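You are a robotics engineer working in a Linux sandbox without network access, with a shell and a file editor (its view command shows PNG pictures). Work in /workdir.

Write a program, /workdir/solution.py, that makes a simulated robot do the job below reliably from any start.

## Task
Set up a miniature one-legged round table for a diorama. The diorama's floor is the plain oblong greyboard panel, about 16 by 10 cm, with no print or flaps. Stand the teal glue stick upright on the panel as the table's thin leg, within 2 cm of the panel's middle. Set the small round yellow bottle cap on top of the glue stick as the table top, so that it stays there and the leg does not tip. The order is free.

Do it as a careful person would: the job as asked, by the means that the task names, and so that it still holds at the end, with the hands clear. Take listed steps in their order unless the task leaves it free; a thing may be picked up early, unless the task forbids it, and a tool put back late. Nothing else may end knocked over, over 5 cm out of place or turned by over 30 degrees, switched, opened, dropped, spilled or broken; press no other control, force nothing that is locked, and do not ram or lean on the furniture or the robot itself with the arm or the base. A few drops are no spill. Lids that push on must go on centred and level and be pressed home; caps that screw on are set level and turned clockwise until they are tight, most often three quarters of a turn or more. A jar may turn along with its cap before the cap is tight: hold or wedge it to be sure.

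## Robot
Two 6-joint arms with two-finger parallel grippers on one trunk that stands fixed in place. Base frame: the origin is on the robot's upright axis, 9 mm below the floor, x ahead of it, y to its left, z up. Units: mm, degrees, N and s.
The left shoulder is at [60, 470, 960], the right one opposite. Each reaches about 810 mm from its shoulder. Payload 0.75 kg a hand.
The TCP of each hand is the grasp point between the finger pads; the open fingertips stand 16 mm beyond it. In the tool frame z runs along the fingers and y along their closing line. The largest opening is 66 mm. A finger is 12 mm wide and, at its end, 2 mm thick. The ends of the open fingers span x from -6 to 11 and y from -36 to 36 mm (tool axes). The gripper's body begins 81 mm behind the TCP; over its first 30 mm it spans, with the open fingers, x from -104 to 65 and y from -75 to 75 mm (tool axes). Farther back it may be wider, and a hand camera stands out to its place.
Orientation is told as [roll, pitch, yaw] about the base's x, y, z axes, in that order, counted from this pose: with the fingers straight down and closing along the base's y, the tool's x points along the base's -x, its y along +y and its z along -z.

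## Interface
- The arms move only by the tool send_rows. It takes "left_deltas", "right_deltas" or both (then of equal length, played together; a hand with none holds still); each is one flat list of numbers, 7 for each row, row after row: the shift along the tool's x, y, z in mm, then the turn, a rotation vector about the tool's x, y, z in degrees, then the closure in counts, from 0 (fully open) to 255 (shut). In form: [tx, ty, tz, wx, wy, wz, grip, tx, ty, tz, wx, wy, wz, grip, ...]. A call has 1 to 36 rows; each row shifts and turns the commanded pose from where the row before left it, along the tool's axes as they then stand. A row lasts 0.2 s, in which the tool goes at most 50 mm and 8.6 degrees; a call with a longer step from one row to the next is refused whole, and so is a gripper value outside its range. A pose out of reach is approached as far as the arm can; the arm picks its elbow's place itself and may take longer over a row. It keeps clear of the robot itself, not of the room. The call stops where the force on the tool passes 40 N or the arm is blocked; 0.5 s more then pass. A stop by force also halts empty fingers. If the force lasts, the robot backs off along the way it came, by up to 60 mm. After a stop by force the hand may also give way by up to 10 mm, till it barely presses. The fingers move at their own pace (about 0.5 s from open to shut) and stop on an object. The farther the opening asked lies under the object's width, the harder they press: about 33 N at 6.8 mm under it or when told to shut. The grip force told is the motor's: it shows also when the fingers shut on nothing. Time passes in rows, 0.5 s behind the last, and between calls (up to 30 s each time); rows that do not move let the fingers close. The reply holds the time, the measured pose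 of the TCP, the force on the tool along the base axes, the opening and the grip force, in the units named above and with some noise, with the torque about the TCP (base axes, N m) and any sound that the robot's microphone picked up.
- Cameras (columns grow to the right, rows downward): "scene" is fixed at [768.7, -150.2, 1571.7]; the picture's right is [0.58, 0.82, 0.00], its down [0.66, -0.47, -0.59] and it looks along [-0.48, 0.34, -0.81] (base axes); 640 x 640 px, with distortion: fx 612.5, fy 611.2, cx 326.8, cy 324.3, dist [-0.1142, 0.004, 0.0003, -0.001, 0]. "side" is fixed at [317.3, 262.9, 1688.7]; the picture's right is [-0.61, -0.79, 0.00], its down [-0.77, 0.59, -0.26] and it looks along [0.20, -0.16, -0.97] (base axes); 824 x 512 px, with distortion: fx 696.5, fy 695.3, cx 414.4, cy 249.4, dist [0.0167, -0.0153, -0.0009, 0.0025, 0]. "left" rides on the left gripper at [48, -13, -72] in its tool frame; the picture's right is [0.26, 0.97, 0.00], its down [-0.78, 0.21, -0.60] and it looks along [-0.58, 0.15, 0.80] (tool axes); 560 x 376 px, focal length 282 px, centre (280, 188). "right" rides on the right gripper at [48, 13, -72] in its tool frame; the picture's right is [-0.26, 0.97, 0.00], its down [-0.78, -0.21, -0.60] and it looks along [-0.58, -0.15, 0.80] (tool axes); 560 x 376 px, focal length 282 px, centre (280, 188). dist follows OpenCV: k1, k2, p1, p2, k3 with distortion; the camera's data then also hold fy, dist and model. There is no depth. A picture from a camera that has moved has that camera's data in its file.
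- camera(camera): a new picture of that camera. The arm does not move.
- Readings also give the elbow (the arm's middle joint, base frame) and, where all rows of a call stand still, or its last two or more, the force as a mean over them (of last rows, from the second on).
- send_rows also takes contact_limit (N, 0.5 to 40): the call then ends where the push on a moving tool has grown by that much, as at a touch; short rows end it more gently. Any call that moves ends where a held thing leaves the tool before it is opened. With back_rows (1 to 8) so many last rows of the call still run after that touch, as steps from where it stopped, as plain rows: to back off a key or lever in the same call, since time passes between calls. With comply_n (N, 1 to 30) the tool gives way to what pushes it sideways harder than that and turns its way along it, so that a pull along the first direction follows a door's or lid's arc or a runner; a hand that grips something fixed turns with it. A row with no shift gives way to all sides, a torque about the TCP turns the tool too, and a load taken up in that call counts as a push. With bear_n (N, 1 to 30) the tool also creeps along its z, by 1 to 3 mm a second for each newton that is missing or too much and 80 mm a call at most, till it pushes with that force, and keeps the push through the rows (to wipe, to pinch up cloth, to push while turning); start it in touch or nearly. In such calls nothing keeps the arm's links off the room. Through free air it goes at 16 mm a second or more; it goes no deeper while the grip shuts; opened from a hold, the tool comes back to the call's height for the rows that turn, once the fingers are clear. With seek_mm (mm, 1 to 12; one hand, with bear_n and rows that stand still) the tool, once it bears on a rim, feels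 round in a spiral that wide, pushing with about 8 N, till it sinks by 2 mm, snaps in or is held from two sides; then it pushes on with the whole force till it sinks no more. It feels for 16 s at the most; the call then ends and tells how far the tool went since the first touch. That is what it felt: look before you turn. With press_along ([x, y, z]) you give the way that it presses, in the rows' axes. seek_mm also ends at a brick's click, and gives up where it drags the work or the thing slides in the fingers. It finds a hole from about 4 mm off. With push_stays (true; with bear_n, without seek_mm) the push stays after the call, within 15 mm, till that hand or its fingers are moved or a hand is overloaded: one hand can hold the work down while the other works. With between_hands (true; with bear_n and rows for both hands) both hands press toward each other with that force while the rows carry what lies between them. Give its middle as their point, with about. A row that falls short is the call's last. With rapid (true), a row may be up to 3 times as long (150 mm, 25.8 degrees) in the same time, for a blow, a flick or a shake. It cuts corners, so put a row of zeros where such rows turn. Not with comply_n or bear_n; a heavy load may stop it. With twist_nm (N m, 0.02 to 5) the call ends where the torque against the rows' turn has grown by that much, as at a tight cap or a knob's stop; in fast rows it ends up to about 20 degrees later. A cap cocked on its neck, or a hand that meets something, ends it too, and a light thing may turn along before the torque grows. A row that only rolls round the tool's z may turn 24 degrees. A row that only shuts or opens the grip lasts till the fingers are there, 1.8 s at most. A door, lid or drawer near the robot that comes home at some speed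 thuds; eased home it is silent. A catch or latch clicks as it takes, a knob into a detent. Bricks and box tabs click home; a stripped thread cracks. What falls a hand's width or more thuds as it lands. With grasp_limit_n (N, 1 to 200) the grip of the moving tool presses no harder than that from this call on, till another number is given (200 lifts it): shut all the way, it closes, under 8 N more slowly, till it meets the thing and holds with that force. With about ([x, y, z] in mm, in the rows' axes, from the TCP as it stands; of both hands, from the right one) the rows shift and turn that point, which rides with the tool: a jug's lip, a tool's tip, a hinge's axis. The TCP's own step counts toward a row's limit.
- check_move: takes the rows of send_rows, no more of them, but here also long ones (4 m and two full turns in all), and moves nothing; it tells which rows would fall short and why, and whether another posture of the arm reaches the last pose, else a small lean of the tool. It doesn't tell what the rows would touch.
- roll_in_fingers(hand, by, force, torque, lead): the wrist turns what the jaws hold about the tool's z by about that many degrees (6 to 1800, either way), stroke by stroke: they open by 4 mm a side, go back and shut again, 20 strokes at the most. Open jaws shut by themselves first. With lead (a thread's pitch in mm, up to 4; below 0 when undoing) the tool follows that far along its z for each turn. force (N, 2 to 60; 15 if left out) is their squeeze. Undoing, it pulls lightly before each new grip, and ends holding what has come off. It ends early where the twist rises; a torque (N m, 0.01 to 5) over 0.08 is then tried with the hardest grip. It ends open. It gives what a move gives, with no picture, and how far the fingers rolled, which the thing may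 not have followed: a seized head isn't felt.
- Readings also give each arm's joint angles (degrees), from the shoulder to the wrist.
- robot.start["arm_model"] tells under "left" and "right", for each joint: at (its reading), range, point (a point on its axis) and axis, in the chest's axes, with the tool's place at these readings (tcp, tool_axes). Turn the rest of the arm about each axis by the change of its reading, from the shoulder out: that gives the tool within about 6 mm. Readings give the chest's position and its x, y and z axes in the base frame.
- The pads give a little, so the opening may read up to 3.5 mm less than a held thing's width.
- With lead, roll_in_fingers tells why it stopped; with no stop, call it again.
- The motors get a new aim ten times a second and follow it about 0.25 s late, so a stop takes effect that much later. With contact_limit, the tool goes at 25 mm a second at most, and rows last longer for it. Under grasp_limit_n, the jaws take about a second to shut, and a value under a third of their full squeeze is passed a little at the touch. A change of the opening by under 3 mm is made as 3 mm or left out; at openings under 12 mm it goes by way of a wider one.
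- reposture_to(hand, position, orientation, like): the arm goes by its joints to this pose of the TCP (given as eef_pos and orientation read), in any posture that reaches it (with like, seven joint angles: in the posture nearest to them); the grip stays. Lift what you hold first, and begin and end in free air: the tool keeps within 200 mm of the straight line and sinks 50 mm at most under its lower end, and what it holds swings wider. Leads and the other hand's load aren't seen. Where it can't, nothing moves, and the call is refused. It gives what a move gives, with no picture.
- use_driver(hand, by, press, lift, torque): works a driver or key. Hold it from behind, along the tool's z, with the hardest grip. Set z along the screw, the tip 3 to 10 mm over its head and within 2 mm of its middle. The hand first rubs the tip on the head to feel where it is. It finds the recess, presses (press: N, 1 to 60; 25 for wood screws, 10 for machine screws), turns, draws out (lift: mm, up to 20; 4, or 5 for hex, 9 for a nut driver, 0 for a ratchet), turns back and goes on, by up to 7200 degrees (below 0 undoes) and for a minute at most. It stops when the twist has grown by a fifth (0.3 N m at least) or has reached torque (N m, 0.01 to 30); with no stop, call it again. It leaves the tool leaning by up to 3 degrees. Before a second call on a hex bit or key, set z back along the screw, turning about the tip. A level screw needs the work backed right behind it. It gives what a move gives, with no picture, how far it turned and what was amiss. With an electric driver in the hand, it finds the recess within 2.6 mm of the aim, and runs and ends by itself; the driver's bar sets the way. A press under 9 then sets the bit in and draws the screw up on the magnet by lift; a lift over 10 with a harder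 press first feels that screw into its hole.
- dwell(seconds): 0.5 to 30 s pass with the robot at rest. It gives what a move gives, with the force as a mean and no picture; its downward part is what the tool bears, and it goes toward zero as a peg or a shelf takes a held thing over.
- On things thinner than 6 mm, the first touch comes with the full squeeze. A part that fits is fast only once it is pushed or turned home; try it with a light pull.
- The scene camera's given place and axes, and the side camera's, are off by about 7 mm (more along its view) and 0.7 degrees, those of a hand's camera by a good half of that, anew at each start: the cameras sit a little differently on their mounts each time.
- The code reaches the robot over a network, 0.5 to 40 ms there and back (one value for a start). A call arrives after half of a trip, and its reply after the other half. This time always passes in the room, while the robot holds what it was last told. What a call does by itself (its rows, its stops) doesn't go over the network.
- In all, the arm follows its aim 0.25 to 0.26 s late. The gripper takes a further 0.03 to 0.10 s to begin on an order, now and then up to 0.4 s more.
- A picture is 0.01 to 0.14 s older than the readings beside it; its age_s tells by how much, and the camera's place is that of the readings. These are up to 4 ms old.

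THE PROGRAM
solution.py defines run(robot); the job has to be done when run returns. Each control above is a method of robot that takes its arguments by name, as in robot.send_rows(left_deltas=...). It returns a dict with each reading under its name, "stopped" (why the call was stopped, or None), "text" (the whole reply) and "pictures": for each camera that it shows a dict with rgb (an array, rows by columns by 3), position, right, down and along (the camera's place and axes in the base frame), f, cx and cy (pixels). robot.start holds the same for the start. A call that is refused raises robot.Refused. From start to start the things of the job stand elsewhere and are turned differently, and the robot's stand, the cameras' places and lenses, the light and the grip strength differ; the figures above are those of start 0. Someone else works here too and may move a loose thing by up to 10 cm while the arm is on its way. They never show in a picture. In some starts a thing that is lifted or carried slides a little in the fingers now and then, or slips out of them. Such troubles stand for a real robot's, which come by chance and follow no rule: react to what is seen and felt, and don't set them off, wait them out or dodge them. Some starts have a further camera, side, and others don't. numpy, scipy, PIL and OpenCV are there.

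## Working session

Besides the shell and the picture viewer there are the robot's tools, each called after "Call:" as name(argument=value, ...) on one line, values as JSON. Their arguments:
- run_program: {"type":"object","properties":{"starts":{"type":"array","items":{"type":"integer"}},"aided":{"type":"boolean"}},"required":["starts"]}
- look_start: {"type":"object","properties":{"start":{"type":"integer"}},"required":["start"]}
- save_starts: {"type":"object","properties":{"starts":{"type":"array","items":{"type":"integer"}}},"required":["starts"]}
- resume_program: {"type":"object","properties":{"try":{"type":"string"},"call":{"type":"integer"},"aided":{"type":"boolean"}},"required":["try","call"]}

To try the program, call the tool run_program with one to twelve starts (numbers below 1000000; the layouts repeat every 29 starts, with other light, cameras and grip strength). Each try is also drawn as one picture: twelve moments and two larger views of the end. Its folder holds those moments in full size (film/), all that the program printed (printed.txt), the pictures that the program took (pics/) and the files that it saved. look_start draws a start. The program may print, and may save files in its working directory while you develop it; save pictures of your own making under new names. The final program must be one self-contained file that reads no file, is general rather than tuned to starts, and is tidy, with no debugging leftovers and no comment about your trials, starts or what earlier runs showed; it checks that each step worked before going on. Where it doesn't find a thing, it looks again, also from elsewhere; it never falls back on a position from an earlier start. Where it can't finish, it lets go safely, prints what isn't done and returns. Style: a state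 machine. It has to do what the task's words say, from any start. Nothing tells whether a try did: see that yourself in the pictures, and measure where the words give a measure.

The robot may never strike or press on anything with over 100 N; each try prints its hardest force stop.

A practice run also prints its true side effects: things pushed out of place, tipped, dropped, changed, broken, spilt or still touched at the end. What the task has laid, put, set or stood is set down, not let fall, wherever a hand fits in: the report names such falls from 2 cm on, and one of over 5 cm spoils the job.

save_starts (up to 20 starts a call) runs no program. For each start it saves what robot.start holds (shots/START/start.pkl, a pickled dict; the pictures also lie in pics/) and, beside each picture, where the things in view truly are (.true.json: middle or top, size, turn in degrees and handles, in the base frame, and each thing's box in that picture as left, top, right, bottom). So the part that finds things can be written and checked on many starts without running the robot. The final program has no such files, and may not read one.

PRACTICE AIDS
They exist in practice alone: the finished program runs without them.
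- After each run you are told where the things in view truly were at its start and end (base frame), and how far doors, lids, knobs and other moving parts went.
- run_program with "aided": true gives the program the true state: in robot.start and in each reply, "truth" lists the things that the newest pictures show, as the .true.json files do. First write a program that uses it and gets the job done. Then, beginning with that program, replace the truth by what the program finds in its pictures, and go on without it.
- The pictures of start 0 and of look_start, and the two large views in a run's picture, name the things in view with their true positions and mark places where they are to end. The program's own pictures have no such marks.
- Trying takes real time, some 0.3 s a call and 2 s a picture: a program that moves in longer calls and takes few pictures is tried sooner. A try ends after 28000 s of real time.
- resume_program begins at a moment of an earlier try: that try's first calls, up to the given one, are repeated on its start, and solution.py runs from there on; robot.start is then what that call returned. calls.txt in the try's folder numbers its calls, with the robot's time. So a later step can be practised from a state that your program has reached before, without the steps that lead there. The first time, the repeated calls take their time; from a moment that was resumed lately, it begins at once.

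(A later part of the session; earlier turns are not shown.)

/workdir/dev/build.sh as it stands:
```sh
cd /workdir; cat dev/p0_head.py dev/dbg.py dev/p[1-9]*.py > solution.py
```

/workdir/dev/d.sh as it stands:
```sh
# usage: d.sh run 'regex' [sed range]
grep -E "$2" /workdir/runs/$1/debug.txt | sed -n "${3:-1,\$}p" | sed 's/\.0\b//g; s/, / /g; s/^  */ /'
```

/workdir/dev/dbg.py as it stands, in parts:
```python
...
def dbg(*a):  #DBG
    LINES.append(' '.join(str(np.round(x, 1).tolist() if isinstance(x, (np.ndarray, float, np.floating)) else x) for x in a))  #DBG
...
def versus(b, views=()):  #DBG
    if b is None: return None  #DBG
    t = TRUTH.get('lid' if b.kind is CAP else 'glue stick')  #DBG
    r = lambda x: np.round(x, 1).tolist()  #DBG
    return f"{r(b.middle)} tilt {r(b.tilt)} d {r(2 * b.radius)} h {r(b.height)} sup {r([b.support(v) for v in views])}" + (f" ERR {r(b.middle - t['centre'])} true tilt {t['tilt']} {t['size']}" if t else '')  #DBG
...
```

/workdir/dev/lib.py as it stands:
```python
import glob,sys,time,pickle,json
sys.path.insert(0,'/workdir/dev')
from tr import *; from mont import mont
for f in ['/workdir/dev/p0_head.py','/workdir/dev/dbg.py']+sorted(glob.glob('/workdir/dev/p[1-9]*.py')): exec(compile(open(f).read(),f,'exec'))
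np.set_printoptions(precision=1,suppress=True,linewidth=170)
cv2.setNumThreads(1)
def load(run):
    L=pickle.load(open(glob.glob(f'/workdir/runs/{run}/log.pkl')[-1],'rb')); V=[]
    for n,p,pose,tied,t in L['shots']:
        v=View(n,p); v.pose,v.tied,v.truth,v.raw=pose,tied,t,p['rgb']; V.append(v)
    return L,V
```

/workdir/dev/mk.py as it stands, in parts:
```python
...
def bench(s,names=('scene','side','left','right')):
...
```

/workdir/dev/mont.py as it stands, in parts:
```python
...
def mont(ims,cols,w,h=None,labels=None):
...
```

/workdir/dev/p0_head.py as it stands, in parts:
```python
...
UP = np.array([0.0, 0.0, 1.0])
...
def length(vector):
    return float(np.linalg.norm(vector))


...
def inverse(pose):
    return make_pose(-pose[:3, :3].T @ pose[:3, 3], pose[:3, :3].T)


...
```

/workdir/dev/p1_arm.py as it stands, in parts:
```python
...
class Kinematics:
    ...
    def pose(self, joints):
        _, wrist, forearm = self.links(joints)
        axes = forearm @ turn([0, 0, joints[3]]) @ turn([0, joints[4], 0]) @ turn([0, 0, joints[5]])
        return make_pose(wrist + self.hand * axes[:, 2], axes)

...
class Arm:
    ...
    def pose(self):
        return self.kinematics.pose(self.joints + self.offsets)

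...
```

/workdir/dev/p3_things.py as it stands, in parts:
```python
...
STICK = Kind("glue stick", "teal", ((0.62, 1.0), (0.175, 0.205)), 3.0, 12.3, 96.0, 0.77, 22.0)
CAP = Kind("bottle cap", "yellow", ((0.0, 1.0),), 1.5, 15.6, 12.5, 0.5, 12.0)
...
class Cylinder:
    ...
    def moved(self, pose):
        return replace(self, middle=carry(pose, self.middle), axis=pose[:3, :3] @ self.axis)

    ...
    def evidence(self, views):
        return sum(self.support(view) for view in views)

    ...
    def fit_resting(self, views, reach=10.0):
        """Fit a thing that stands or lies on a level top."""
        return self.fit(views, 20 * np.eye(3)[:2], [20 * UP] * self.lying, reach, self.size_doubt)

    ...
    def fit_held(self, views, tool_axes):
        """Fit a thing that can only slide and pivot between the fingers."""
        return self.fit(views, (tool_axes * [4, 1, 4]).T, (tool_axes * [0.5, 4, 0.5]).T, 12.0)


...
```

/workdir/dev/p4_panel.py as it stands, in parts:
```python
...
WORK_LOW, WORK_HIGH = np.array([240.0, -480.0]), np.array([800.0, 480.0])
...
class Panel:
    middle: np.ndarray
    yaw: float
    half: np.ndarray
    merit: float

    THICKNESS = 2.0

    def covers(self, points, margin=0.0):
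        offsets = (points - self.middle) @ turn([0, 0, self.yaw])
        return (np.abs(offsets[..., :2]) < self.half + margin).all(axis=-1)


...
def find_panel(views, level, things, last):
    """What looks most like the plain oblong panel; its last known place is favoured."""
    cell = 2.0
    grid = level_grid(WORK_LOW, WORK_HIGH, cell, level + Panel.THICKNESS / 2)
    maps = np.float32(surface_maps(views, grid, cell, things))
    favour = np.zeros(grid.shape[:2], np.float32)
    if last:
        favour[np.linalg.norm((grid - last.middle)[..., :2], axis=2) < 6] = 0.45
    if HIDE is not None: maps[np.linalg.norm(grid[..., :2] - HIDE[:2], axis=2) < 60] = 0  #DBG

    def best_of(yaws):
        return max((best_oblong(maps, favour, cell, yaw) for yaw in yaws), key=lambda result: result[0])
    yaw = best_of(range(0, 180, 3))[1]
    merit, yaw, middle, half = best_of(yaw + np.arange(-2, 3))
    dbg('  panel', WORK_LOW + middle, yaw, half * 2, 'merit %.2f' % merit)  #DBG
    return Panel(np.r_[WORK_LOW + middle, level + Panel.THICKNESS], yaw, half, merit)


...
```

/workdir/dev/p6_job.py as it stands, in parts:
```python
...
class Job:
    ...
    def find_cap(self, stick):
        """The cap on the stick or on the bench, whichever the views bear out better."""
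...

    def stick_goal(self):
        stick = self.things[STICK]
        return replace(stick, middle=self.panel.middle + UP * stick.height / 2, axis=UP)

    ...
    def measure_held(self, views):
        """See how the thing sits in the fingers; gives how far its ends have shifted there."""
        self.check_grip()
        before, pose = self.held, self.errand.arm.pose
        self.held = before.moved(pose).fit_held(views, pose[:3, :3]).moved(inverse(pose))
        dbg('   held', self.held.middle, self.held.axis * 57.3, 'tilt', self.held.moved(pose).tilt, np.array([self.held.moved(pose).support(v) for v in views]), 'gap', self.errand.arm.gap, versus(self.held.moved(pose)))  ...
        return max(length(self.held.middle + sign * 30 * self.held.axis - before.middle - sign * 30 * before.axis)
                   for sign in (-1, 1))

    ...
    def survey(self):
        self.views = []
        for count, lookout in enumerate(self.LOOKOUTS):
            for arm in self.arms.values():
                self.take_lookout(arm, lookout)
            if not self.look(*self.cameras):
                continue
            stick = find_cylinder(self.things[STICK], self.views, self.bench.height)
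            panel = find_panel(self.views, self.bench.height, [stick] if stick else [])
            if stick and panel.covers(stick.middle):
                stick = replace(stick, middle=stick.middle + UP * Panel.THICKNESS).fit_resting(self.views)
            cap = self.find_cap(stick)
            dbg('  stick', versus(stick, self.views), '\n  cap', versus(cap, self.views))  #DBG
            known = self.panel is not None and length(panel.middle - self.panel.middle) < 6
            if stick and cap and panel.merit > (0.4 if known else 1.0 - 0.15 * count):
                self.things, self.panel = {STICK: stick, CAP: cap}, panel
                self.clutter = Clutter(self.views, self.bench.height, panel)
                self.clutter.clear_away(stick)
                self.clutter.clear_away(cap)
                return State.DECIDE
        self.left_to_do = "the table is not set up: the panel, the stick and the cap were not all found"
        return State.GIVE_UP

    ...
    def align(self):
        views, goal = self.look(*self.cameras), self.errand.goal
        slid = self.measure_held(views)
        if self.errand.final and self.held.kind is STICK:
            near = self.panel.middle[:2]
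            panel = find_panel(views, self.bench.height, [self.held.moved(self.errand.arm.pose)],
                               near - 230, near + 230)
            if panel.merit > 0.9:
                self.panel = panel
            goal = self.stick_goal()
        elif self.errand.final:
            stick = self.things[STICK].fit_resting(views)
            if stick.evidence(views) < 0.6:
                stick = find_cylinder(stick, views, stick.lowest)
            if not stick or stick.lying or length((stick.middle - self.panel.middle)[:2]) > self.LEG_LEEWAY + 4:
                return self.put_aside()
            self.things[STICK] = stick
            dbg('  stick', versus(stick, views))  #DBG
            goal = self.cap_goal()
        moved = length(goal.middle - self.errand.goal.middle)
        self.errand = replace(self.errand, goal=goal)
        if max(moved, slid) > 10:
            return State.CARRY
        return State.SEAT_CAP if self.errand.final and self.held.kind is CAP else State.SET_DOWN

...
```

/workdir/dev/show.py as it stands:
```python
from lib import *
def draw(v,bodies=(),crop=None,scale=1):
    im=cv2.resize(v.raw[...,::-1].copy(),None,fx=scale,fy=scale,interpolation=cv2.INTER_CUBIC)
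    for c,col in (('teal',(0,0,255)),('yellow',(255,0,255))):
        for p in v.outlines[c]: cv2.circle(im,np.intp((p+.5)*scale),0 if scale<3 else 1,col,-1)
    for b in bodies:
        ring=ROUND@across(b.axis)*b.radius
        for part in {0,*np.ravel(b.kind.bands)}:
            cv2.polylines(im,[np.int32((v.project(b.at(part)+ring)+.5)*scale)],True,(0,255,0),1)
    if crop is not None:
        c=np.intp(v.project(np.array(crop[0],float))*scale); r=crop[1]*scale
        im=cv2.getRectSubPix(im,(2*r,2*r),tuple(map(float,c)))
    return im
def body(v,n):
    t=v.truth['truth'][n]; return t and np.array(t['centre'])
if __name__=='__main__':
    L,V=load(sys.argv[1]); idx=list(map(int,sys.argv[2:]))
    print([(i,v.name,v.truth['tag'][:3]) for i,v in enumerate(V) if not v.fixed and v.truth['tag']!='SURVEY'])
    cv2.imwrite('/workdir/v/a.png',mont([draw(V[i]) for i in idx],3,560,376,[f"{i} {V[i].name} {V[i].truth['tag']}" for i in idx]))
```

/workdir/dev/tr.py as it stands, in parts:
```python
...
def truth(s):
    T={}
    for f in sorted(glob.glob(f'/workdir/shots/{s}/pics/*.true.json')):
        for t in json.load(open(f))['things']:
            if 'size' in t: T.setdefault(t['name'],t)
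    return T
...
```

```bash
cd /workdir && python - <<'E'
import re
def sub(f,a,b):
    s=open(f).read(); assert s.count(a)==1,(f,a,s.count(a)); open(f,'w').write(s.replace(a,b))
open('dev/ed.py','w').write('''def sub(f,a,b):
    f='/workdir/dev/'+f if not f.startswith('/') else f
    import glob; f=glob.glob(f+'*')[0] if not f.endswith('.py') else f
    s=open(f).read(); assert s.count(a)==1,(f,a,s.count(a)); open(f,'w').write(s.replace(a,b))
''')
sub('dev/p4_panel.py','''    """What looks most like the plain oblong panel; its last known place is favoured."""''','''    """The plain oblong panel, or None.  Less is asked to see that it still lies where it last did."""''')
sub('dev/p4_panel.py','''    return Panel(np.r_[WORK_LOW + middle, level + Panel.THICKNESS], yaw, half, merit)
''','''    panel = Panel(np.r_[WORK_LOW + middle, level + Panel.THICKNESS], yaw, half)
    if last and length((panel.middle - last.middle)[:2]) < 8:
        return last if merit > 0.6 else None
    return panel if merit > 0.9 else None
''')
sub('dev/p4_panel.py','''    merit: float

''','''
''')
sub('dev/p6_job.py','''            panel = find_panel(self.views, self.bench.height, [stick] if stick else [])
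            if stick and panel.covers(stick.middle):
                stick = replace(stick, middle=stick.middle + UP * Panel.THICKNESS).fit_resting(self.views)
            cap = self.find_cap(stick)
            dbg('  stick', versus(stick, self.views), '\\n  cap', versus(cap, self.views))  #DBG
            known = self.panel is not None and length(panel.middle - self.panel.middle) < 6
            if stick and cap and panel.merit > (0.4 if known else 1.0 - 0.15 * count):
                self.things, self.panel = {STICK: stick, CAP: cap}, panel
''','''            cap = self.find_cap(stick)
            panel = stick and cap and find_panel(self.views, self.bench.height, [stick, cap], self.panel)
            dbg('  stick', versus(stick, self.views), '\\n  cap', versus(cap, self.views))  #DBG
            if panel:
                stick, cap = (self.onto_panel(thing, panel) for thing in (stick, cap))
                self.things, self.panel = {STICK: stick, CAP: cap}, panel
''')
sub('dev/p6_job.py','''    def stick_goal(self):
''','''    def onto_panel(self, thing, panel):
        """A thing that was taken to rest on the bench, raised if the panel is under it."""
        if thing.lowest > self.bench.height + 1 or not panel.covers(thing.middle):
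            return thing
        return replace(thing, middle=thing.middle + UP * Panel.THICKNESS).fit_resting(self.views)

    def stick_goal(self):
''')
sub('dev/p6_job.py','''            near = self.panel.middle[:2]
            panel = find_panel(views, self.bench.height, [self.held.moved(self.errand.arm.pose)],
                               near - 230, near + 230)
            if panel.merit > 0.9:
                self.panel = panel
''','''            stick = self.held.moved(self.errand.arm.pose)
            self.panel = find_panel(views, self.bench.height, [stick], self.panel) or self.panel
''')
sub('dev/p6_job.py','''        self.held = before.moved(pose).fit_held(views, pose[:3, :3]).moved(inverse(pose))
''','''        seen = before.moved(pose).fit_held(views, pose[:3, :3])
        dbg('   refit gain %.2f' % (seen.evidence(views) - before.moved(pose).evidence(views)))  #DBG
        if seen.kind is CAP or seen.evidence(views) > before.moved(pose).evidence(views) + 0.15:
            self.held = seen.moved(inverse(pose))
''')
E
sh dev/build.sh; python -c "import solution"
```

```text
(no output)
```

Call:
run_program(starts=[58,59,60,61], aided=true)

```text
start 58: the program ran to its end; ended at 163 s after 100 calls; force stops 0; side effects: none; picture: runs/010_start58/film.png
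truly, at the start (base frame, mm): glue stick middle [519.0, 312.0, 856.0], turned -166.0 degrees; greyboard panel middle [508.0, 151.0, 810.0], turned 129.0 degrees; lid middle [516.0, -33.0, 815.0], turned 91.0 degrees; water bottle middle [442.0, 574.0, 915.0], turned 19.0 degrees; lot stamp middle [566.0, 419.0, 846.0], turned -179.0 degrees; blank wall middle [642.0, -125.0, 809.0], turned to 0.0 degrees (shut 0.0, open 90.0); blank wall middle [666.0, 316.0, 814.0], turned to 0.0 degrees (shut 0.0, open 90.0); blank wall middle [664.0, 315.0, 812.0], turned to 0.0 degrees (shut 0.0, open 90.0); blank wall middle [664.0, 310.0, 811.0], turned to 0.0 degrees (shut 0.0, open 90.0); blank wall middle [663.0, 310.0, 809.0], turned to 0.0 degrees (shut 0.0, open 90.0); blank wall middle [713.0, -64.0, 809.0], turned to 0.0 degrees (shut 0.0, open 90.0); tape roll middle [731.0, 81.0, 881.0], turned to 0.0 degrees (shut 0.0, open 360.0); grey card tray middle [693.0, 520.0, 826.0], turned 101.0 degrees; greyboard blank middle [708.0, -130.0, 809.0], turned 85.0 degrees; blank wall middle [717.0, 387.0, 811.0], turned to -0.0 degrees (shut 0.0, open 90.0); blank wall middle [721.0, 392.0, 814.0], turned to -0.0 degrees (shut 0.0, open 90.0)
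truly, at the end (base frame, mm): glue stick middle [508.0, 151.0, 858.0], turned 174.0 degrees; greyboard panel middle [508.0, 151.0, 810.0], turned 129.0 degrees; lid middle [509.0, 151.0, 903.0], turned 72.0 degrees; water bottle middle [442.0, 574.0, 915.0], turned 19.0 degrees; lot stamp middle [566.0, 419.0, 846.0], turned -179.0 degrees; long lilac cover middle [555.0, -680.0, 987.0], turned 133.0 degrees; long lilac cover middle [556.0, -680.0, 982.0], turned 134.0 degrees; long lilac cover middle [558.0, -683.0, 990.0], turned 134.0 degrees; long lilac cover middle [555.0, -679.0, 977.0], turned 134.0 degrees; long lilac cover middle [553.0, -676.0, 970.0], turned 133.0 degrees; long lilac cover middle [557.0, -682.0, 985.0], turned 133.0 degrees; long lilac cover middle [551.0, -677.0, 968.0], turned 134.0 degrees; long lilac cover middle [551.0, -672.0, 961.0], turned 133.0 degrees; long lilac cover middle [556.0, -677.0, 973.0], turned 134.0 degrees; long lilac cover middle [557.0, -681.0, 980.0], turned 133.0 degrees; long lilac cover middle [556.0, -680.0, 975.0], turned 134.0 degrees
truly, parts that move: blank wall turns from 0 (shut) to 90 (open) degrees: 0 at the start, 0 to 0 on the way, 0 at the end; blank wall turns from 0 (shut) to 90 (open) degrees: 0 at the start, 0 to 0 on the way, 0 at the end; blank wall turns from 0 (shut) to 90 (open) degrees: 0 at the start, 0 to 0 on the way, 0 at the end; blank wall turns from 0 (shut) to 90 (open) degrees: 0 at the start, 0 to 0 on the way, 0 at the end; blank wall turns from 0 (shut) to 90 (open) degrees: 0 at the start, 0 to 0 on the way, 0 at the end; blank wall turns from 0 (shut) to 90 (open) degrees: 0 at the start, 0 to 0 on the way, 0 at the end; tape roll turns from 0 (shut) to 360 (open) degrees: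 0 at the start, 0 to 0 on the way, 0 at the end; blank wall turns from 0 (shut) to 90 (open) degrees: -0 at the start, -0 to -0 on the way, -0 at the end
Done: the stick stands 1 mm from the panel's middle with the cap on top.

start 59: the program ran to its end; ended at 233 s after 142 calls; force stops 0; side effects: none; picture: runs/010_start59/film.png
truly, at the start (base frame, mm): glue stick middle [433.0, 195.0, 842.0], turned 51.0 degrees; greyboard panel middle [482.0, 45.0, 796.0], turned -104.0 degrees; lid middle [367.0, -168.0, 801.0], turned 85.0 degrees; lot stamp middle [469.0, 275.0, 832.0], turned 175.0 degrees; water bottle middle [535.0, 369.0, 901.0], turned 132.0 degrees; blank wall middle [634.0, -125.0, 795.0], turned to 0.0 degrees (shut 0.0, open 90.0); greyboard blank middle [699.0, -138.0, 795.0], turned 79.0 degrees; blank wall middle [686.0, -203.0, 795.0], turned to 0.0 degrees (shut 0.0, open 90.0); blank wall middle [712.0, -74.0, 795.0], turned to 0.0 degrees (shut 0.0, open 90.0); grey cord middle [450.0, -430.0, 796.0]; tape roll middle [747.0, 69.0, 867.0], turned to 0.0 degrees (shut 0.0, open 360.0)
truly, at the end (base frame, mm): glue stick middle [482.0, 44.0, 844.0], turned -15.0 degrees; greyboard panel middle [482.0, 45.0, 796.0], turned -104.0 degrees; lid middle [482.0, 43.0, 887.0], turned -18.0 degrees; lot stamp middle [469.0, 275.0, 832.0], turned 175.0 degrees; water bottle middle [535.0, 369.0, 901.0], turned 132.0 degrees; blank wall middle [634.0, -125.0, 795.0], turned to 0.0 degrees (shut 0.0, open 90.0); grey cord middle [450.0, -430.0, 796.0]; blank wall middle [686.0, -203.0, 795.0], turned to 0.0 degrees (shut 0.0, open 90.0); greyboard blank middle [699.0, -138.0, 795.0], turned 79.0 degrees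; tape dispenser middle [714.0, -316.0, 842.0], turned 1.0 degrees; tape roll middle [747.0, 69.0, 867.0], turned to 0.0 degrees (shut 0.0, open 360.0); blank wall middle [712.0, -74.0, 795.0], turned to 0.0 degrees (shut 0.0, open 90.0); blank wall middle [706.0, 304.0, 797.0], turned to 0.0 degrees (shut 0.0, open 90.0); blank wall middle [705.0, 304.0, 795.0], turned to 0.0 degrees (shut 0.0, open 90.0); blank wall middle [707.0, 309.0, 798.0], turned to 0.0 degrees (shut 0.0, open 90.0); blank wall middle [708.0, 310.0, 800.0], turned to 0.0 degrees (shut 0.0, open 90.0)
truly, parts that move: blank wall turns from 0 (shut) to 90 (open) degrees: 0 at the start, 0 to 0 on the way, 0 at the end; blank wall turns from 0 (shut) to 90 (open) degrees: 0 at the start, 0 to 0 on the way, 0 at the end; blank wall turns from 0 (shut) to 90 (open) degrees: 0 at the start, 0 to 0 on the way, 0 at the end; tape roll turns from 0 (shut) to 360 (open) degrees: 0 at the start, 0 to 0 on the way, 0 at the end; blank wall turns from 0 (shut) to 90 (open) degrees: 0 at the start, 0 to 0 on the way, 0 at the end; blank wall turns from 0 (shut) to 90 (open) degrees: 0 at the start, 0 to 0 on the way, 0 at the end; blank wall turns from 0 (shut) to 90 (open) degrees: 0 at the start, 0 to 0 on the way, 0 at the end; blank wall turns from 0 (shut) to 90 (open) degrees: 0 at the start, 0 to 0 on the way, 0 at the end
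Setback in CARRY: the left arm was stopped (stopped in row 6 (left hand): the held thing left the tool; the commanded pose is now the measured one)
Not done: the table is not set up: the panel, the stick and the cap were not all found.

start 60: the program ran to its end; ended at 343 s after 217 calls; force stops 0; side effects: none; picture: runs/010_start60/film.png
truly, at the start (base frame, mm): glue stick middle [473.0, 64.0, 853.0], turned -87.0 degrees; greyboard panel middle [485.0, -80.0, 807.0], turned 47.0 degrees; lid middle [554.0, -273.0, 812.0], turned 84.0 degrees; grey cord middle [550.0, -388.0, 808.0]; blank wall middle [690.0, -175.0, 806.0], turned to 0.0 degrees (shut 0.0, open 90.0)
truly, at the end (base frame, mm): glue stick middle [488.0, -81.0, 855.0], turned -58.0 degrees; greyboard panel middle [485.0, -80.0, 807.0], turned 47.0 degrees; lid middle [488.0, -82.0, 900.0], turned 173.0 degrees; water bottle middle [666.0, 268.0, 912.0], turned 45.0 degrees
truly, parts that move: blank wall turns from 0 (shut) to 90 (open) degrees: 0 at the start, 0 to 0 on the way, 0 at the end; blank wall turns from 0 (shut) to 90 (open) degrees: 0 at the start, 0 to 0 on the way, 0 at the end; tape roll turns from 0 (shut) to 360 (open) degrees: 0 at the start, 0 to 0 on the way, 0 at the end; blank wall turns from 0 (shut) to 90 (open) degrees: 0 at the start, 0 to 0 on the way, 0 at the end; blank wall turns from 0 (shut) to 90 (open) degrees: 0 at the start, 0 to 0 on the way, 0 at the end; blank wall turns from 0 (shut) to 90 (open) degrees: 0 at the start, 0 to 0 on the way, 0 at the end; blank wall turns from 0 (shut) to 90 (open) degrees: 0 at the start, 0 to 0 on the way, 0 at the end; blank wall turns from 0 (shut) to 90 (open) degrees: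 0 at the start, 0 to 0 on the way, 0 at the end
Done: the stick stands 2 mm from the panel's middle with the cap on top.

start 61: the program ran to its end; ended at 168 s after 103 calls; force stops 0; side effects: none; picture: runs/010_start61/film.png
truly, at the start (base frame, mm): glue stick middle [610.0, 80.0, 846.0], turned -67.0 degrees; greyboard panel middle [429.0, -76.0, 801.0], turned 58.0 degrees; lid middle [535.0, -267.0, 806.0], turned 89.0 degrees; grey cord middle [559.0, -366.0, 802.0]; blank wall middle [662.0, -139.0, 801.0], turned to 0.0 degrees (shut 0.0, open 90.0); blank wall middle [720.0, -213.0, 801.0], turned to 0.0 degrees (shut 0.0, open 90.0); greyboard blank middle [728.0, -148.0, 801.0], turned 83.0 degrees; blank wall middle [736.0, -82.0, 801.0], turned to 0.0 degrees (shut 0.0, open 90.0)
truly, at the end (base frame, mm): glue stick middle [427.0, -79.0, 848.0], turned -92.0 degrees; greyboard panel middle [429.0, -76.0, 801.0], turned 58.0 degrees; lid middle [427.0, -79.0, 890.0], turned 142.0 degrees; water bottle middle [592.0, 312.0, 906.0], turned -144.0 degrees; lot stamp middle [605.0, 182.0, 837.0], turned 179.0 degrees
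truly, parts that move: blank wall turns from 0 (shut) to 90 (open) degrees: 0 at the start, 0 to 0 on the way, 0 at the end; blank wall turns from 0 (shut) to 90 (open) degrees: 0 at the start, 0 to 0 on the way, 0 at the end; blank wall turns from 0 (shut) to 90 (open) degrees: 0 at the start, 0 to 0 on the way, 0 at the end; blank wall turns from 0 (shut) to 90 (open) degrees: 0 at the start, 0 to 0 on the way, 0 at the end; tape roll turns from 0 (shut) to 360 (open) degrees: 0 at the start, 0 to 0 on the way, 0 at the end; blank wall turns from 0 (shut) to 90 (open) degrees: 0 at the start, 0 to 0 on the way, 0 at the end; blank wall turns from 0 (shut) to 90 (open) degrees: 0 at the start, 0 to 0 on the way, 0 at the end; blank wall turns from 0 (shut) to 90 (open) degrees: 0 at the start, 0 to 0 on the way, 0 at the end
Done: the stick stands 3 mm from the panel's middle with the cap on top.
```

```bash
cd /workdir && for r in 58 59 60 61; do echo == $r; sh dev/d.sh 010_start$r '^[A-Z]' | awk '{printf "%s ", substr($1,1,3)}'; echo; sh dev/d.sh 010_start$r 'trim|seated|cap-stick|plan|^  cap|panel' | sed 's/.*cap-stick/ cap-stick/' | cut -c1-170; done
```

```text
== 58
BEG SUR DEC APP GRA CAR ALI SET REL SUR DEC APP GRA CAR ALI SEA CAR ALI SEA CAR ALI SEA REL SUR DEC 
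 panel [508 149.6] 130 [156 88] merit 1.63
 cap [517 -33.6 818] tilt 0 d 31.2 h 11.9 sup [0.9 0.7 0.8 0.9] ERR [1 -0.6 3] true tilt 0 [32 32 13]
 plan glue stick 0.2 left 15 0.1 to [508 149.6 861.8] [0 0 1] True
 panel [508.7 148.9] 130 [154 88] merit 0.94
 panel [508 149.6] 130 [156 88] merit 1.22
 cap [517 -33.5 818] tilt 0 d 31.2 h 11.6 sup [0.9 0.8 0.8 0.9] ERR [1 -0.5 3] true tilt 0 [32 32 13]
 plan bottle cap 3.5 left 37.5 2 to [508.3 150.3 916] [0 0 1] True
 cap-stick [-0 -2.1 67.2] true [0 -1 65]
 cap-stick [1.8 0.2 71.2] true [2 0 72]
 trim [-0.8 -0.9 0] -17.1
 trim [2.8 0.4 0] -16.6
 trim [-0.6 -0 0] -18.8
 trim [-0.2 -0.4 0] -18.3
 trim [0.8 1 0] -18.5
 trim [-1.1 -1.2 0] -18.3
 cap-stick [-0.5 0.1 62.9] true [0 -1 63]
 trim [1.1 -0.4 0] -8.8
 trim [0.7 -2.1 0] -6.6
 trim [-0.1 -0 0] -8
 seated [-1.6 0.6 -6.1] 1.9 true [-1 0 49]
 cap None
 cap None
 panel [508.2 151.1] 130 [158 86] merit 1.31
 cap [509 150.7 906.1] tilt 9.7 d 31 h 12.5 sup [0.8 0.6 0.1 0.7 0.8 0.8 0.5 -1 0.8 0.6 0 0.7] ERR [-0 -0.3 3.1] true tilt 0 [32 32 13]
== 59
BEG SUR DEC APP GRA CAR STO REC SUR DEC APP GRA CAR ALI SET REL SUR DEC APP GRA CAR ALI SEA CAR ALI SEA CAR ALI SEA REL SUR GIV 
 panel [474.3 41.7] 78 [162 94] merit 1.55
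 cap [360.3 -168.8 804.7] tilt 0 d 30.9 h 12.2 sup [0.9 0 0.9 0.9] ERR [-6.7 -0.8 3.7] true tilt 0 [32 32 13]
 plan glue stick 1.4 left -30 0.9 to [474.3 41.7 847.1] [0 0 1] True
 panel [474.3 41.7] 78 [162 94] merit 2.03
 cap [360 -169 803.5] tilt 0 d 31 h 12 sup [0.9 0 0.9 0.9] ERR [-7 -1 2.5] true tilt 0 [32 32 13]
 plan glue stick 1.4 left 22.5 1.1 to [474.3 41.7 847.1] [0 0 1] True
 panel [474 41.7] 77 [162 94] merit 1.21
 panel [474.3 41.7] 78 [162 94] merit 1.03
 cap [359.7 -169.1 802.6] tilt 0 d 31 h 11.9 sup [0.9 0 0.9 0.9] ERR [-7.3 -1.1 1.6] true tilt 0 [32 32 13]
 plan bottle cap 3.1 right -30 0.2 to [474.9 41.6 898.3] [0 0 1] True
 cap-stick [-2.4 3.4 57.2] true [-2 3 58]
 trim [2.6 -3.2 0] -4.5
 trim [-0.4 2.4 0] -1.2
 trim [-0.3 1.4 0] -1.9
 trim [1 -0.5 -0] -3.1
 trim [-1.9 0.2 0] -3.5
 trim [0.6 2.3 -0] -2.9
 cap-stick [0.7 -0.3 59.3] true [1 -1 60]
 trim [-0.3 0.8 -0] -6.7
 trim [1.8 -1.4 0] -1.6
 trim [1 -0.4 0] -1.1
 trim [0.7 0.8 0] -1.1
 trim [-1.5 -1.5 -0] -3.8
 trim [-0.8 0.5 0] -0.9
 seated [0.2 0.2 -0.1] 0.6 true [0 0 53]
 cap-stick [-1.8 1.2 60.1] true [-2 1 61]
 trim [2.3 -0.7 0] -7.6
 trim [2.4 1.6 0] -0.9
 trim [-0.6 0.4 0] -4.8
 trim [0.2 0.1 0] -3.2
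 seated [-0.3 -0.9 -6.5] 0.2 true [0 -1 46]
 cap None
 cap None
 cap None
 cap [327.5 118.2 802.6] tilt 0 d 30.8 h 11.9 sup [0 -0.1 0 0.3 0 0.2 0 0.3 0 0 0 0.3 0 0 0 0.3] ERR [-154.5 75.2 -84.4] true tilt 0 [32 32 13]
== 60
BEG SUR DEC APP GRA CAR ALI SET REL SUR DEC APP GRA CAR ALI SEA CAR ALI SEA CAR ALI SEA CAR ALI SEA REL SUR DEC APP GRA CAR ALI SET REL SUR DEC APP GRA CAR ALI SET REL SUR DEC APP GRA CAR ALI SEA CAR ALI SEA REL SUR DEC 
 panel [487.4 -79.3] 50 [164 90] merit 1.66
 cap [556.6 -272.2 812.3] tilt 0 d 31.1 h 11.7 sup [0.9 0.5 0.9 0.9] ERR [2.6 0.8 0.3] true tilt 0 [32 32 13]
 plan glue stick 1.7 right -45 1 to [487.4 -79.3 856.1] [0 0 1] True
 panel [487.4 -79.4] 51 [166 90] merit 1.17
 panel [486.8 -80.1] 50 [166 90] merit 1.73
 cap [556.4 -272.3 812.4] tilt 0 d 31.2 h 11.3 sup [0.9 0.5 0.9 0.9] ERR [2.4 0.7 0.4] true tilt 0 [32 32 13]
 plan bottle cap 0.9 right 22.5 0.4 to [493.4 -90.8 910.4] [0 0 1] True
 cap-stick [0.7 -0.6 65.1] true [0 -1 65]
 trim [-0.1 1.2 0] -11.2
 trim [1.9 3.1 0] -7.8
 trim [0.4 -0.9 0] -8.3
 trim [0.5 -0.6 0] -8.2
 trim [-0.6 1.5 0] -8.3
 trim [0.7 -0 0] -8.3
 seated [-0.8 0.4 -0.4] 0.4 true [-2 0 54]
 cap-stick [-1.4 1.4 61.3] true [-2 1 62]
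 trim [1.9 -0.9 0] -7.5
 trim [0 0.3 0] -5.7
 seated [-0.1 -0.3 -0.2] 0.9 true [-1 -1 54]
 cap-stick [-0.8 1.7 61.5] true [-1 2 62]
 trim [1.3 -1.2 -0] -7.8
 trim [-1.3 1.8 0] -6.1
 trim [2.7 2 0] -3.1
 trim [-1.1 0.2 0] -3.6
 trim [-0.4 -1.3 0] -3.6
 trim [0.6 0.8 0] -3
 cap-stick [0.8 2.9 65.6] true [0 3 66]
 trim [-0.1 -2.3 0] -11.9
 trim [2.5 1.8 0] -7
 trim [-0.1 -0.1 0] -8
 seated [-0.7 -0.8 -0.1] 1 true [-2 -1 54]
 cap None
 panel [486 -79.1] 49 [164 92] merit 1.21
 cap [492.6 -91.5 900.1] tilt 6.2 d 31 h 12.2 sup [0.8 0.5 0.8 0.9 0.8 0.7 0.8 0.9] ERR [1.6 1.5 0.1] true tilt 0 [32 32 13]
 plan bottle cap 18.8 right -37.5 10.5 to [450 -210 812.8] [0 0 1] False
 panel [486.8 -80.1] 50 [166 90] merit 1.65
 cap [450.7 -211.7 812.8] tilt 0 d 31 h 12.2 sup [0.9 0 0.9 0.9] ERR [1.7 0.3 0.8] true tilt 0 [32 32 13]
 plan glue stick 0.6 right 15 0.3 to [487.4 -79.3 856.5] [0 0 1] True
 panel [486.7 -78.7] 50 [164 92] merit 1.21
 panel [487.4 -79.3] 50 [164 90] merit 1.52
 cap [450.7 -211.7 812.8] tilt 0 d 31 h 12.2 sup [0.9 0 0.9 0.9] ERR [1.7 0.3 0.8] true tilt 0 [32 32 13]
 plan bottle cap 1.4 right 22.5 0.8 to [489.7 -79.1 910.8] [0 0 1] True
 cap-stick [2.7 -4.5 54.4] true [3 -4 55]
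 cap-stick [0.1 1.5 66.7] true [0 2 67]
 trim [0.6 -0.9 0] -13
 trim [2 -1.7 0] -11.8
 trim [-0.4 1.1 0] -10.1
 trim [-0.7 -0.2 0] -9.7
 trim [1.6 0.5 -0] -7.6
 trim [-0.1 -0.2 0] -8.3
 seated [-1.3 -1.3 -8.2] 2.4 true [-1 0 45]
 cap None
 panel [487.3 -77.6] 49 [160 92] merit 1.16
 cap [489.6 -80.1 900.6] tilt 8.3 d 30.9 h 12.2 sup [0.8 0.6 0.8 0.9 0.8 0.7 0.2 0.9] ERR [1.6 1.9 0.6] true tilt 0 [32 32 13]
== 61
BEG SUR DEC APP GRA CAR ALI SET REL SUR DEC APP GRA CAR ALI SEA CAR ALI SEA CAR ALI SEA CAR ALI SEA REL SUR DEC 
 panel [426.4 -77.7] 58 [156 88] merit 1.33
 cap [533.9 -268.7 807.8] tilt 0 d 30.9 h 11.9 sup [0.9 0 0.9 0.9] ERR [-1.1 -1.7 1.8] true tilt 0 [32 32 13]
 plan glue stick 3 left -52.5 1.8 to [426.4 -77.7 849.7] [0 0 1] True
 panel [426.9 -77.8] 59 [158 86] merit 1.02
 panel [426.3 -77.3] 56 [156 86] merit 1.46
 cap [533.9 -268.6 807.6] tilt 0 d 31 h 11.4 sup [0.9 0 0.9 0.9] ERR [-1.1 -1.6 1.6] true tilt 0 [32 32 13]
 plan bottle cap 0.8 right -22.5 0.2 to [425.3 -80.7 901.6] [0 0 1] True
 cap-stick [1.2 -1.9 61.4] true [2 -2 62]
 cap-stick [1 -0.5 60.4] true [1 -1 61]
 cap-stick [-0.2 0.4 59.5] true [0 0 60]
 cap-stick [0.8 -0.2 60.2] true [1 0 61]
 trim [-0.2 0.9 0] -8.8
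 trim [0.5 1.7 0] -6.4
 trim [-1.1 -1.2 0] -6.3
 trim [-0.2 0.6 0] -6
 trim [0.9 0.3 0] -4.7
 trim [-0.2 -0.2 0] -5.1
 seated [-1.9 -2.2 -8.6] 2.3 true [-1 -2 43]
 cap None
 panel [427.6 -78.4] 57 [158 86] merit 1.27
 cap [425.4 -80.2 891.9] tilt 5.5 d 30.9 h 11.5 sup [0.4 0 0.8 0.7 0.4 1 0.8 0.7] ERR [-1.6 -1.2 1.9] true tilt 0 [32 32 13]
```

View /workdir/runs/010_start59/film.png

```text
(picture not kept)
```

```bash
cd /workdir/dev && export OMP_NUM_THREADS=1 && cat > lag.py <<'E'
import pickle,sys,numpy as np
np.set_printoptions(precision=2,suppress=True,linewidth=170,floatmode='fixed',sign=' ')
L=pickle.load(open(f'/workdir/runs/{sys.argv[1]}/log.pkl','rb'))['lags']; prev={}
n=0
for side,q,run,lead,miss,learn in L:
    if side in prev and not np.any(run[:3]):
        n+=1
        if n<=int(sys.argv[2]): print('dq',q-prev[side],'run',run[3:5],'lead',lead[:5],'miss',miss[3:5])
    prev[side]=q
E
python lag.py 010_start59 13; echo; python lag.py 010_start60 13; sh d.sh 010_start60 '.' | sed -n '/^SET/,/^DEC/p' | head -24 | cut -c1-210
```

```text
dq [-0.19 -0.06  0.43 -1.27  0.27 -0.71] run [-1.38  1.00] lead [-0.07 -3.01  0.15 -0.36  0.14] miss [-0.11 -0.04]
dq [-0.02 -0.10  0.20  0.32 -0.44  0.22] run [-1.00  1.00] lead [-0.05 -2.92 -0.05 -0.02  0.08] miss [ 0.34 -0.05]
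dq [-0.00  0.02 -0.17  0.75  0.00 -0.19] run [-1.00  1.00] lead [-0.05 -2.93  0.12 -0.36 -0.19] miss [-0.34 -0.28]
dq [-0.04 -0.19  0.49 -0.63 -0.95  0.17] run [-1.00  1.00] lead [-0.01 -2.74 -0.37 -0.07  0.67] miss [ 0.30  0.86]
dq [-0.01  0.03 -0.33  0.07  1.36  0.21] run [-1.00  1.00] lead [ 0.00 -2.77 -0.04  0.35 -0.35] miss [ 0.42 -1.02]
dq [ 0.06  0.30  0.42  0.81 -0.55 -0.08] run [-1.00  1.00] lead [ 0.09 -0.76 -0.36 -0.21  0.08] miss [-0.56  0.43]
dq [ 0.08 -0.01  0.05 -0.71  0.01  0.14] run [-1.00  0.00] lead [ 0.01 -0.74 -0.41 -0.24  0.07] miss [-0.03 -0.01]
dq [ 0.02  0.06 -0.25 -0.46  0.50 -0.12] run [-1.00  1.00] lead [-0.01 -0.80 -0.17 -0.10 -0.53] miss [ 0.14 -0.61]
dq [ 0.02  0.12 -0.42 -0.06 -0.54  0.01] run [ 0.00  1.00] lead [-0.03 -0.92  0.26 -0.03 -0.34] miss [ 0.06  0.19]
dq [-0.01  0.09  0.14 -0.27  0.44  0.03] run [ 0.00  1.00] lead [-0.02 -1.01  0.12  0.24 -0.13] miss [ 0.27  0.21]
dq [ 0.01  0.03  1.00 -0.45 -0.53 -0.01] run [-1.00  1.00] lead [-0.10 -2.74 -0.23 -0.32  0.10] miss [-0.23  0.23]
dq [ 0.02 -0.08 -0.32 -0.50 -0.55  0.36] run [-1.00  1.00] lead [-0.11 -2.66  0.09  0.02 -0.22] miss [ 0.34 -0.31]
dq [-0.05  0.02  0.27  0.48 -0.19 -0.10] run [-1.00  0.00] lead [-0.07 -2.68 -0.18 -0.22 -0.03] miss [-0.24  0.19]

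dq [ 0.01 -0.04  0.57 -0.01  0.08 -0.13] run [ 1.00  1.00] lead [-0.01 -0.61 -0.20  0.31  0.07] miss [ 0.30 -0.30]
dq [ 0.05  0.09 -0.02  0.33 -1.07  0.06] run [ 1.00  1.00] lead [-0.06 -0.70 -0.19  0.19  0.15] miss [-0.11  0.08]
dq [-0.01  0.01 -0.03 -0.00  0.12 -0.20] run [ 1.00  1.00] lead [-0.04 -0.71 -0.16 -0.08  0.13] miss [-0.27 -0.02]
dq [ 0.00 -0.04  0.06 -0.69  0.13  0.09] run [ 1.00  0.00] lead [-0.05 -0.67 -0.21  0.38 -0.00] miss [ 0.46 -0.13]
dq [-0.02  0.00 -0.03  0.68 -0.02 -0.01] run [ 1.00  1.00] lead [-0.02 -0.67 -0.18  0.15 -0.04] miss [-0.24 -0.17]
dq [-0.10  0.15  0.11 -0.38 -0.29 -0.08] run [ 1.00  1.00] lead [-0.10 -0.54  0.02 -0.08  0.05] miss [-0.23  0.09]
dq [-0.01  0.19  0.02 -1.15  0.01  0.34] run [ 1.00  0.00] lead [-0.26 -0.78  0.64  0.54 -0.67] miss [ 0.63 -0.01]
dq [-0.10 -0.05  0.47  1.08  0.29 -0.47] run [ 1.00  1.00] lead [-0.17 -0.73  0.18  0.11 -0.32] miss [-0.44 -0.38]
dq [ 0.01 -0.02  0.18 -0.47 -1.31  0.42] run [ 1.00  1.00] lead [-0.17 -0.72 -0.01  0.42  0.06] miss [ 0.31  0.39]
dq [ 0.01  0.05 -0.10  0.44 -0.03 -0.20] run [ 1.00  1.00] lead [-0.18 -0.76  0.09  0.24  0.27] miss [-0.18  0.21]
dq [ 0.01 -0.03  0.07 -0.26  0.52 -0.05] run [ 1.00  1.00] lead [-0.19 -0.73  0.02  0.31  0.07] miss [ 0.07 -0.20]
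dq [-0.04 -0.01  0.75 -0.25  0.43  0.31] run [ 1.00  1.00] lead [-0.20 -0.83  0.21  0.10  0.09] miss [-0.21  0.02]
dq [-0.07 -0.03  0.03  0.06 -0.93 -0.19] run [ 1.00  1.00] lead [-0.13 -0.80  0.18 -0.09  0.17] miss [-0.19  0.08]
SET_DOWN 19 s
 move right [489 -88.5 897.1] miss [-0.2 -0.1 -3.2] [-0.3 0.2 -0.2] F 11.5 q [30 51 59 41 63 92]
 view 15 right True [(13 77 85) (4 29 35) (7 29 35)] 806.7 [0.9 -0.1 -0.4 -2.2 -0.6 2.5]
 refit gain 0.07
 held [-11.6 0 31] [34.4 -0 -45.8] tilt 0.3 [0.7] gap 24.1 [487 -79.5 861.9] tilt 0.3 d 25 h 95.8 sup [] ERR [0 7.5 0.9] true tilt 8 [26 25 95]
 move right [488.9 -88.6 886.6] miss [1.2 0.4 2] [0.1 -0.1 0] F 8.5 q [29 52 59 42 62 92]
 set [1.2 0.4 0.5]
RELEASE 20 s
 move right [499 -140.3 958.5] miss [0.9 0.3 4.8] [0.2 -0.8 -0.5] F 8.7 q [24 43 59 40 71 92]
SURVEY 20 s
 route lift 0 0 0
 move right [290 -320 1116.7] miss [-4.9 0.8 6.8] [0.8 -0.9 0.2] F 13.3 q [30 -16 95 7 84 -17]
 mount left [2.1 -3.8 -17.1] 19.8
 view 17 left True [(12 601 617) (3 354 378) (1 263 279) (11 205 215)] 806.6 [0.5 1 0.1 2.1 1 0.2]
 mount right [-8.1 3.5 0.6] 11.7
 view 18 right True [(6 484 503) (4 340 424) (2 240 304) (7 330 378)] 806.7 [0.7 -0.2 -0.2 -1.1 -0.5 1.5]
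 panel [486.8 -80.1] 50 [166 90] merit 1.73
 stick [493.3 -91 854.9] tilt 0 d 25 h 96.3 sup [1 1 1 0.6] ERR [1.3 1 -0.1] true tilt 0 [26 25 95] 
 cap [556.4 -272.3 812.4] tilt 0 d 31.2 h 11.3 sup [0.9 0.5 0.9 0.9] ERR [2.4 0.7 0.4] true tilt 0 [32 32 13]
DECIDE 28 s
SET_DOWN 65 s
 move right [457.4 -217.8 830.5] miss [0.3 0.7 1.3] [0.1 0.1 -0.1] F 6.9 q [19 51 70 35 75 54]
 view 69 right True [(62 11 14) (63 15 17) (67 36 40) (7 9 10)] 806.7 [0.9 -0.1 -0.7 -1.9 -0.2 2.7]
 refit gain 0.01
```

```bash
cd /workdir/dev && export OMP_NUM_THREADS=1 && cat > crop.py <<'E'
from show import *
L,V=load(sys.argv[1]); name={'s':'glue stick','c':'lid'}[sys.argv[2]]; idx=list(map(int,sys.argv[3:]))
print([(i,v.name[0],v.truth['tag'][:3]) for i,v in enumerate(V) if not v.fixed and v.truth['tag']!='SURVEY'][:40])
ims=[]
for i in idx:
    v=V[i]; c=body(v,name); s=v.focal[0]/max((c-v.eye)@v.pose[:3,2],40); r=int(min(75*s,170)); ims.append(cv2.resize(draw(v,crop=(c,r),scale=max(1,170//r)),(320,320)))
cv2.imwrite('/workdir/v/a.png',mont(ims,4,320,320,[f"{i} {V[i].name} {V[i].truth['tag']}" for i in idx]))
E
python crop.py 010_start60 s 10 11 12 13 14 15 16 18; sh d.sh 010_start60 'held|refit' 1,6 | cut -c1-200
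```

```text
[(1, 'l', 'BEG'), (2, 'r', 'BEG'), (8, 'r', 'APP'), (9, 'r', 'APP'), (10, 'r', 'GRA'), (12, 'l', 'ALI'), (13, 'r', 'ALI'), (15, 'r', 'SET'), (20, 'r', 'APP'), (21, 'r', 'APP'), (22, 'r', 'GRA'), (24, 'l', 'ALI'), (25, 'r', 'ALI'), (27, 'r', 'SEA'), (30, 'r', 'SEA'), (32, 'l', 'ALI'), (33, 'r', 'ALI'), (35, 'r', 'SEA'), (38, 'r', 'SEA'), (40, 'l', 'ALI'), (41, 'r', 'ALI'), (43, 'r', 'SEA'), (47, 'l', 'ALI'), (48, 'r', 'ALI'), (50, 'r', 'SEA'), (53, 'r', 'SEA'), (62, 'r', 'APP'), (63, 'r', 'APP'), (64, 'r', 'GRA'), (66, 'l', 'ALI'), (67, 'r', 'ALI'), (69, 'r', 'SET'), (74, 'r', 'APP'), (75, 'r', 'APP'), (76, 'r', 'GRA'), (78, 'l', 'ALI'), (79, 'r', 'ALI'), (81, 'r', 'SET'), (86, 'r', 'APP'), (87, 'r', 'APP')]
 refit gain 0.26
 held [-11.6 0 31] [34.4 -0 -45.8] tilt 7.7 [0.6] gap 24.1 [475.3 71.8 856.5] tilt 7.7 d 25 h 95.8 sup [] ERR [2.3 6.8 2.5] true tilt 1 [26 25 95]
 refit gain -0.13
 held [-11.6 0 31] [34.4 -0 -45.8] tilt 0.9 [0.5 0.6 0.7 0.6] gap 24.1 [488.2 -77.2 885.2] tilt 0.9 d 25 h 95.8 sup [] ERR [-0.8 7.8 1.2] true tilt 7 [26 25 95]
 refit gain 0.07
 held [-11.6 0 31] [34.4 -0 -45.8] tilt 0.3 [0.7] gap 24.1 [487 -79.5 861.9] tilt 0.3 d 25 h 95.8 sup [] ERR [0 7.5 0.9] true tilt 8 [26 25 95]
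```

View /workdir/v/a.png

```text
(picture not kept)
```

```bash
cd /workdir/dev && export OMP_NUM_THREADS=1 && cat > crop2.py <<'E'
from show import *
ims=[];lab=[]
for run,idx in (('009_start67',[13,14,15]),('010_start58',[9,10]),('010_start60',[27])):
    L,V=load(run)
    for i in idx:
        v=V[i]; p=v.outlines['teal']; c=np.median(p,axis=0); 
        im=cv2.getRectSubPix(v.raw[...,::-1].copy(),(200,200),tuple(map(float,c))); ims.append(cv2.resize(im,(400,400),interpolation=cv2.INTER_CUBIC)); lab.append(f'{run} {i}')
cv2.imwrite('/workdir/v/a.png',mont(ims,3,400,400,lab))
E
python crop2.py
```

```text
(no output)
```

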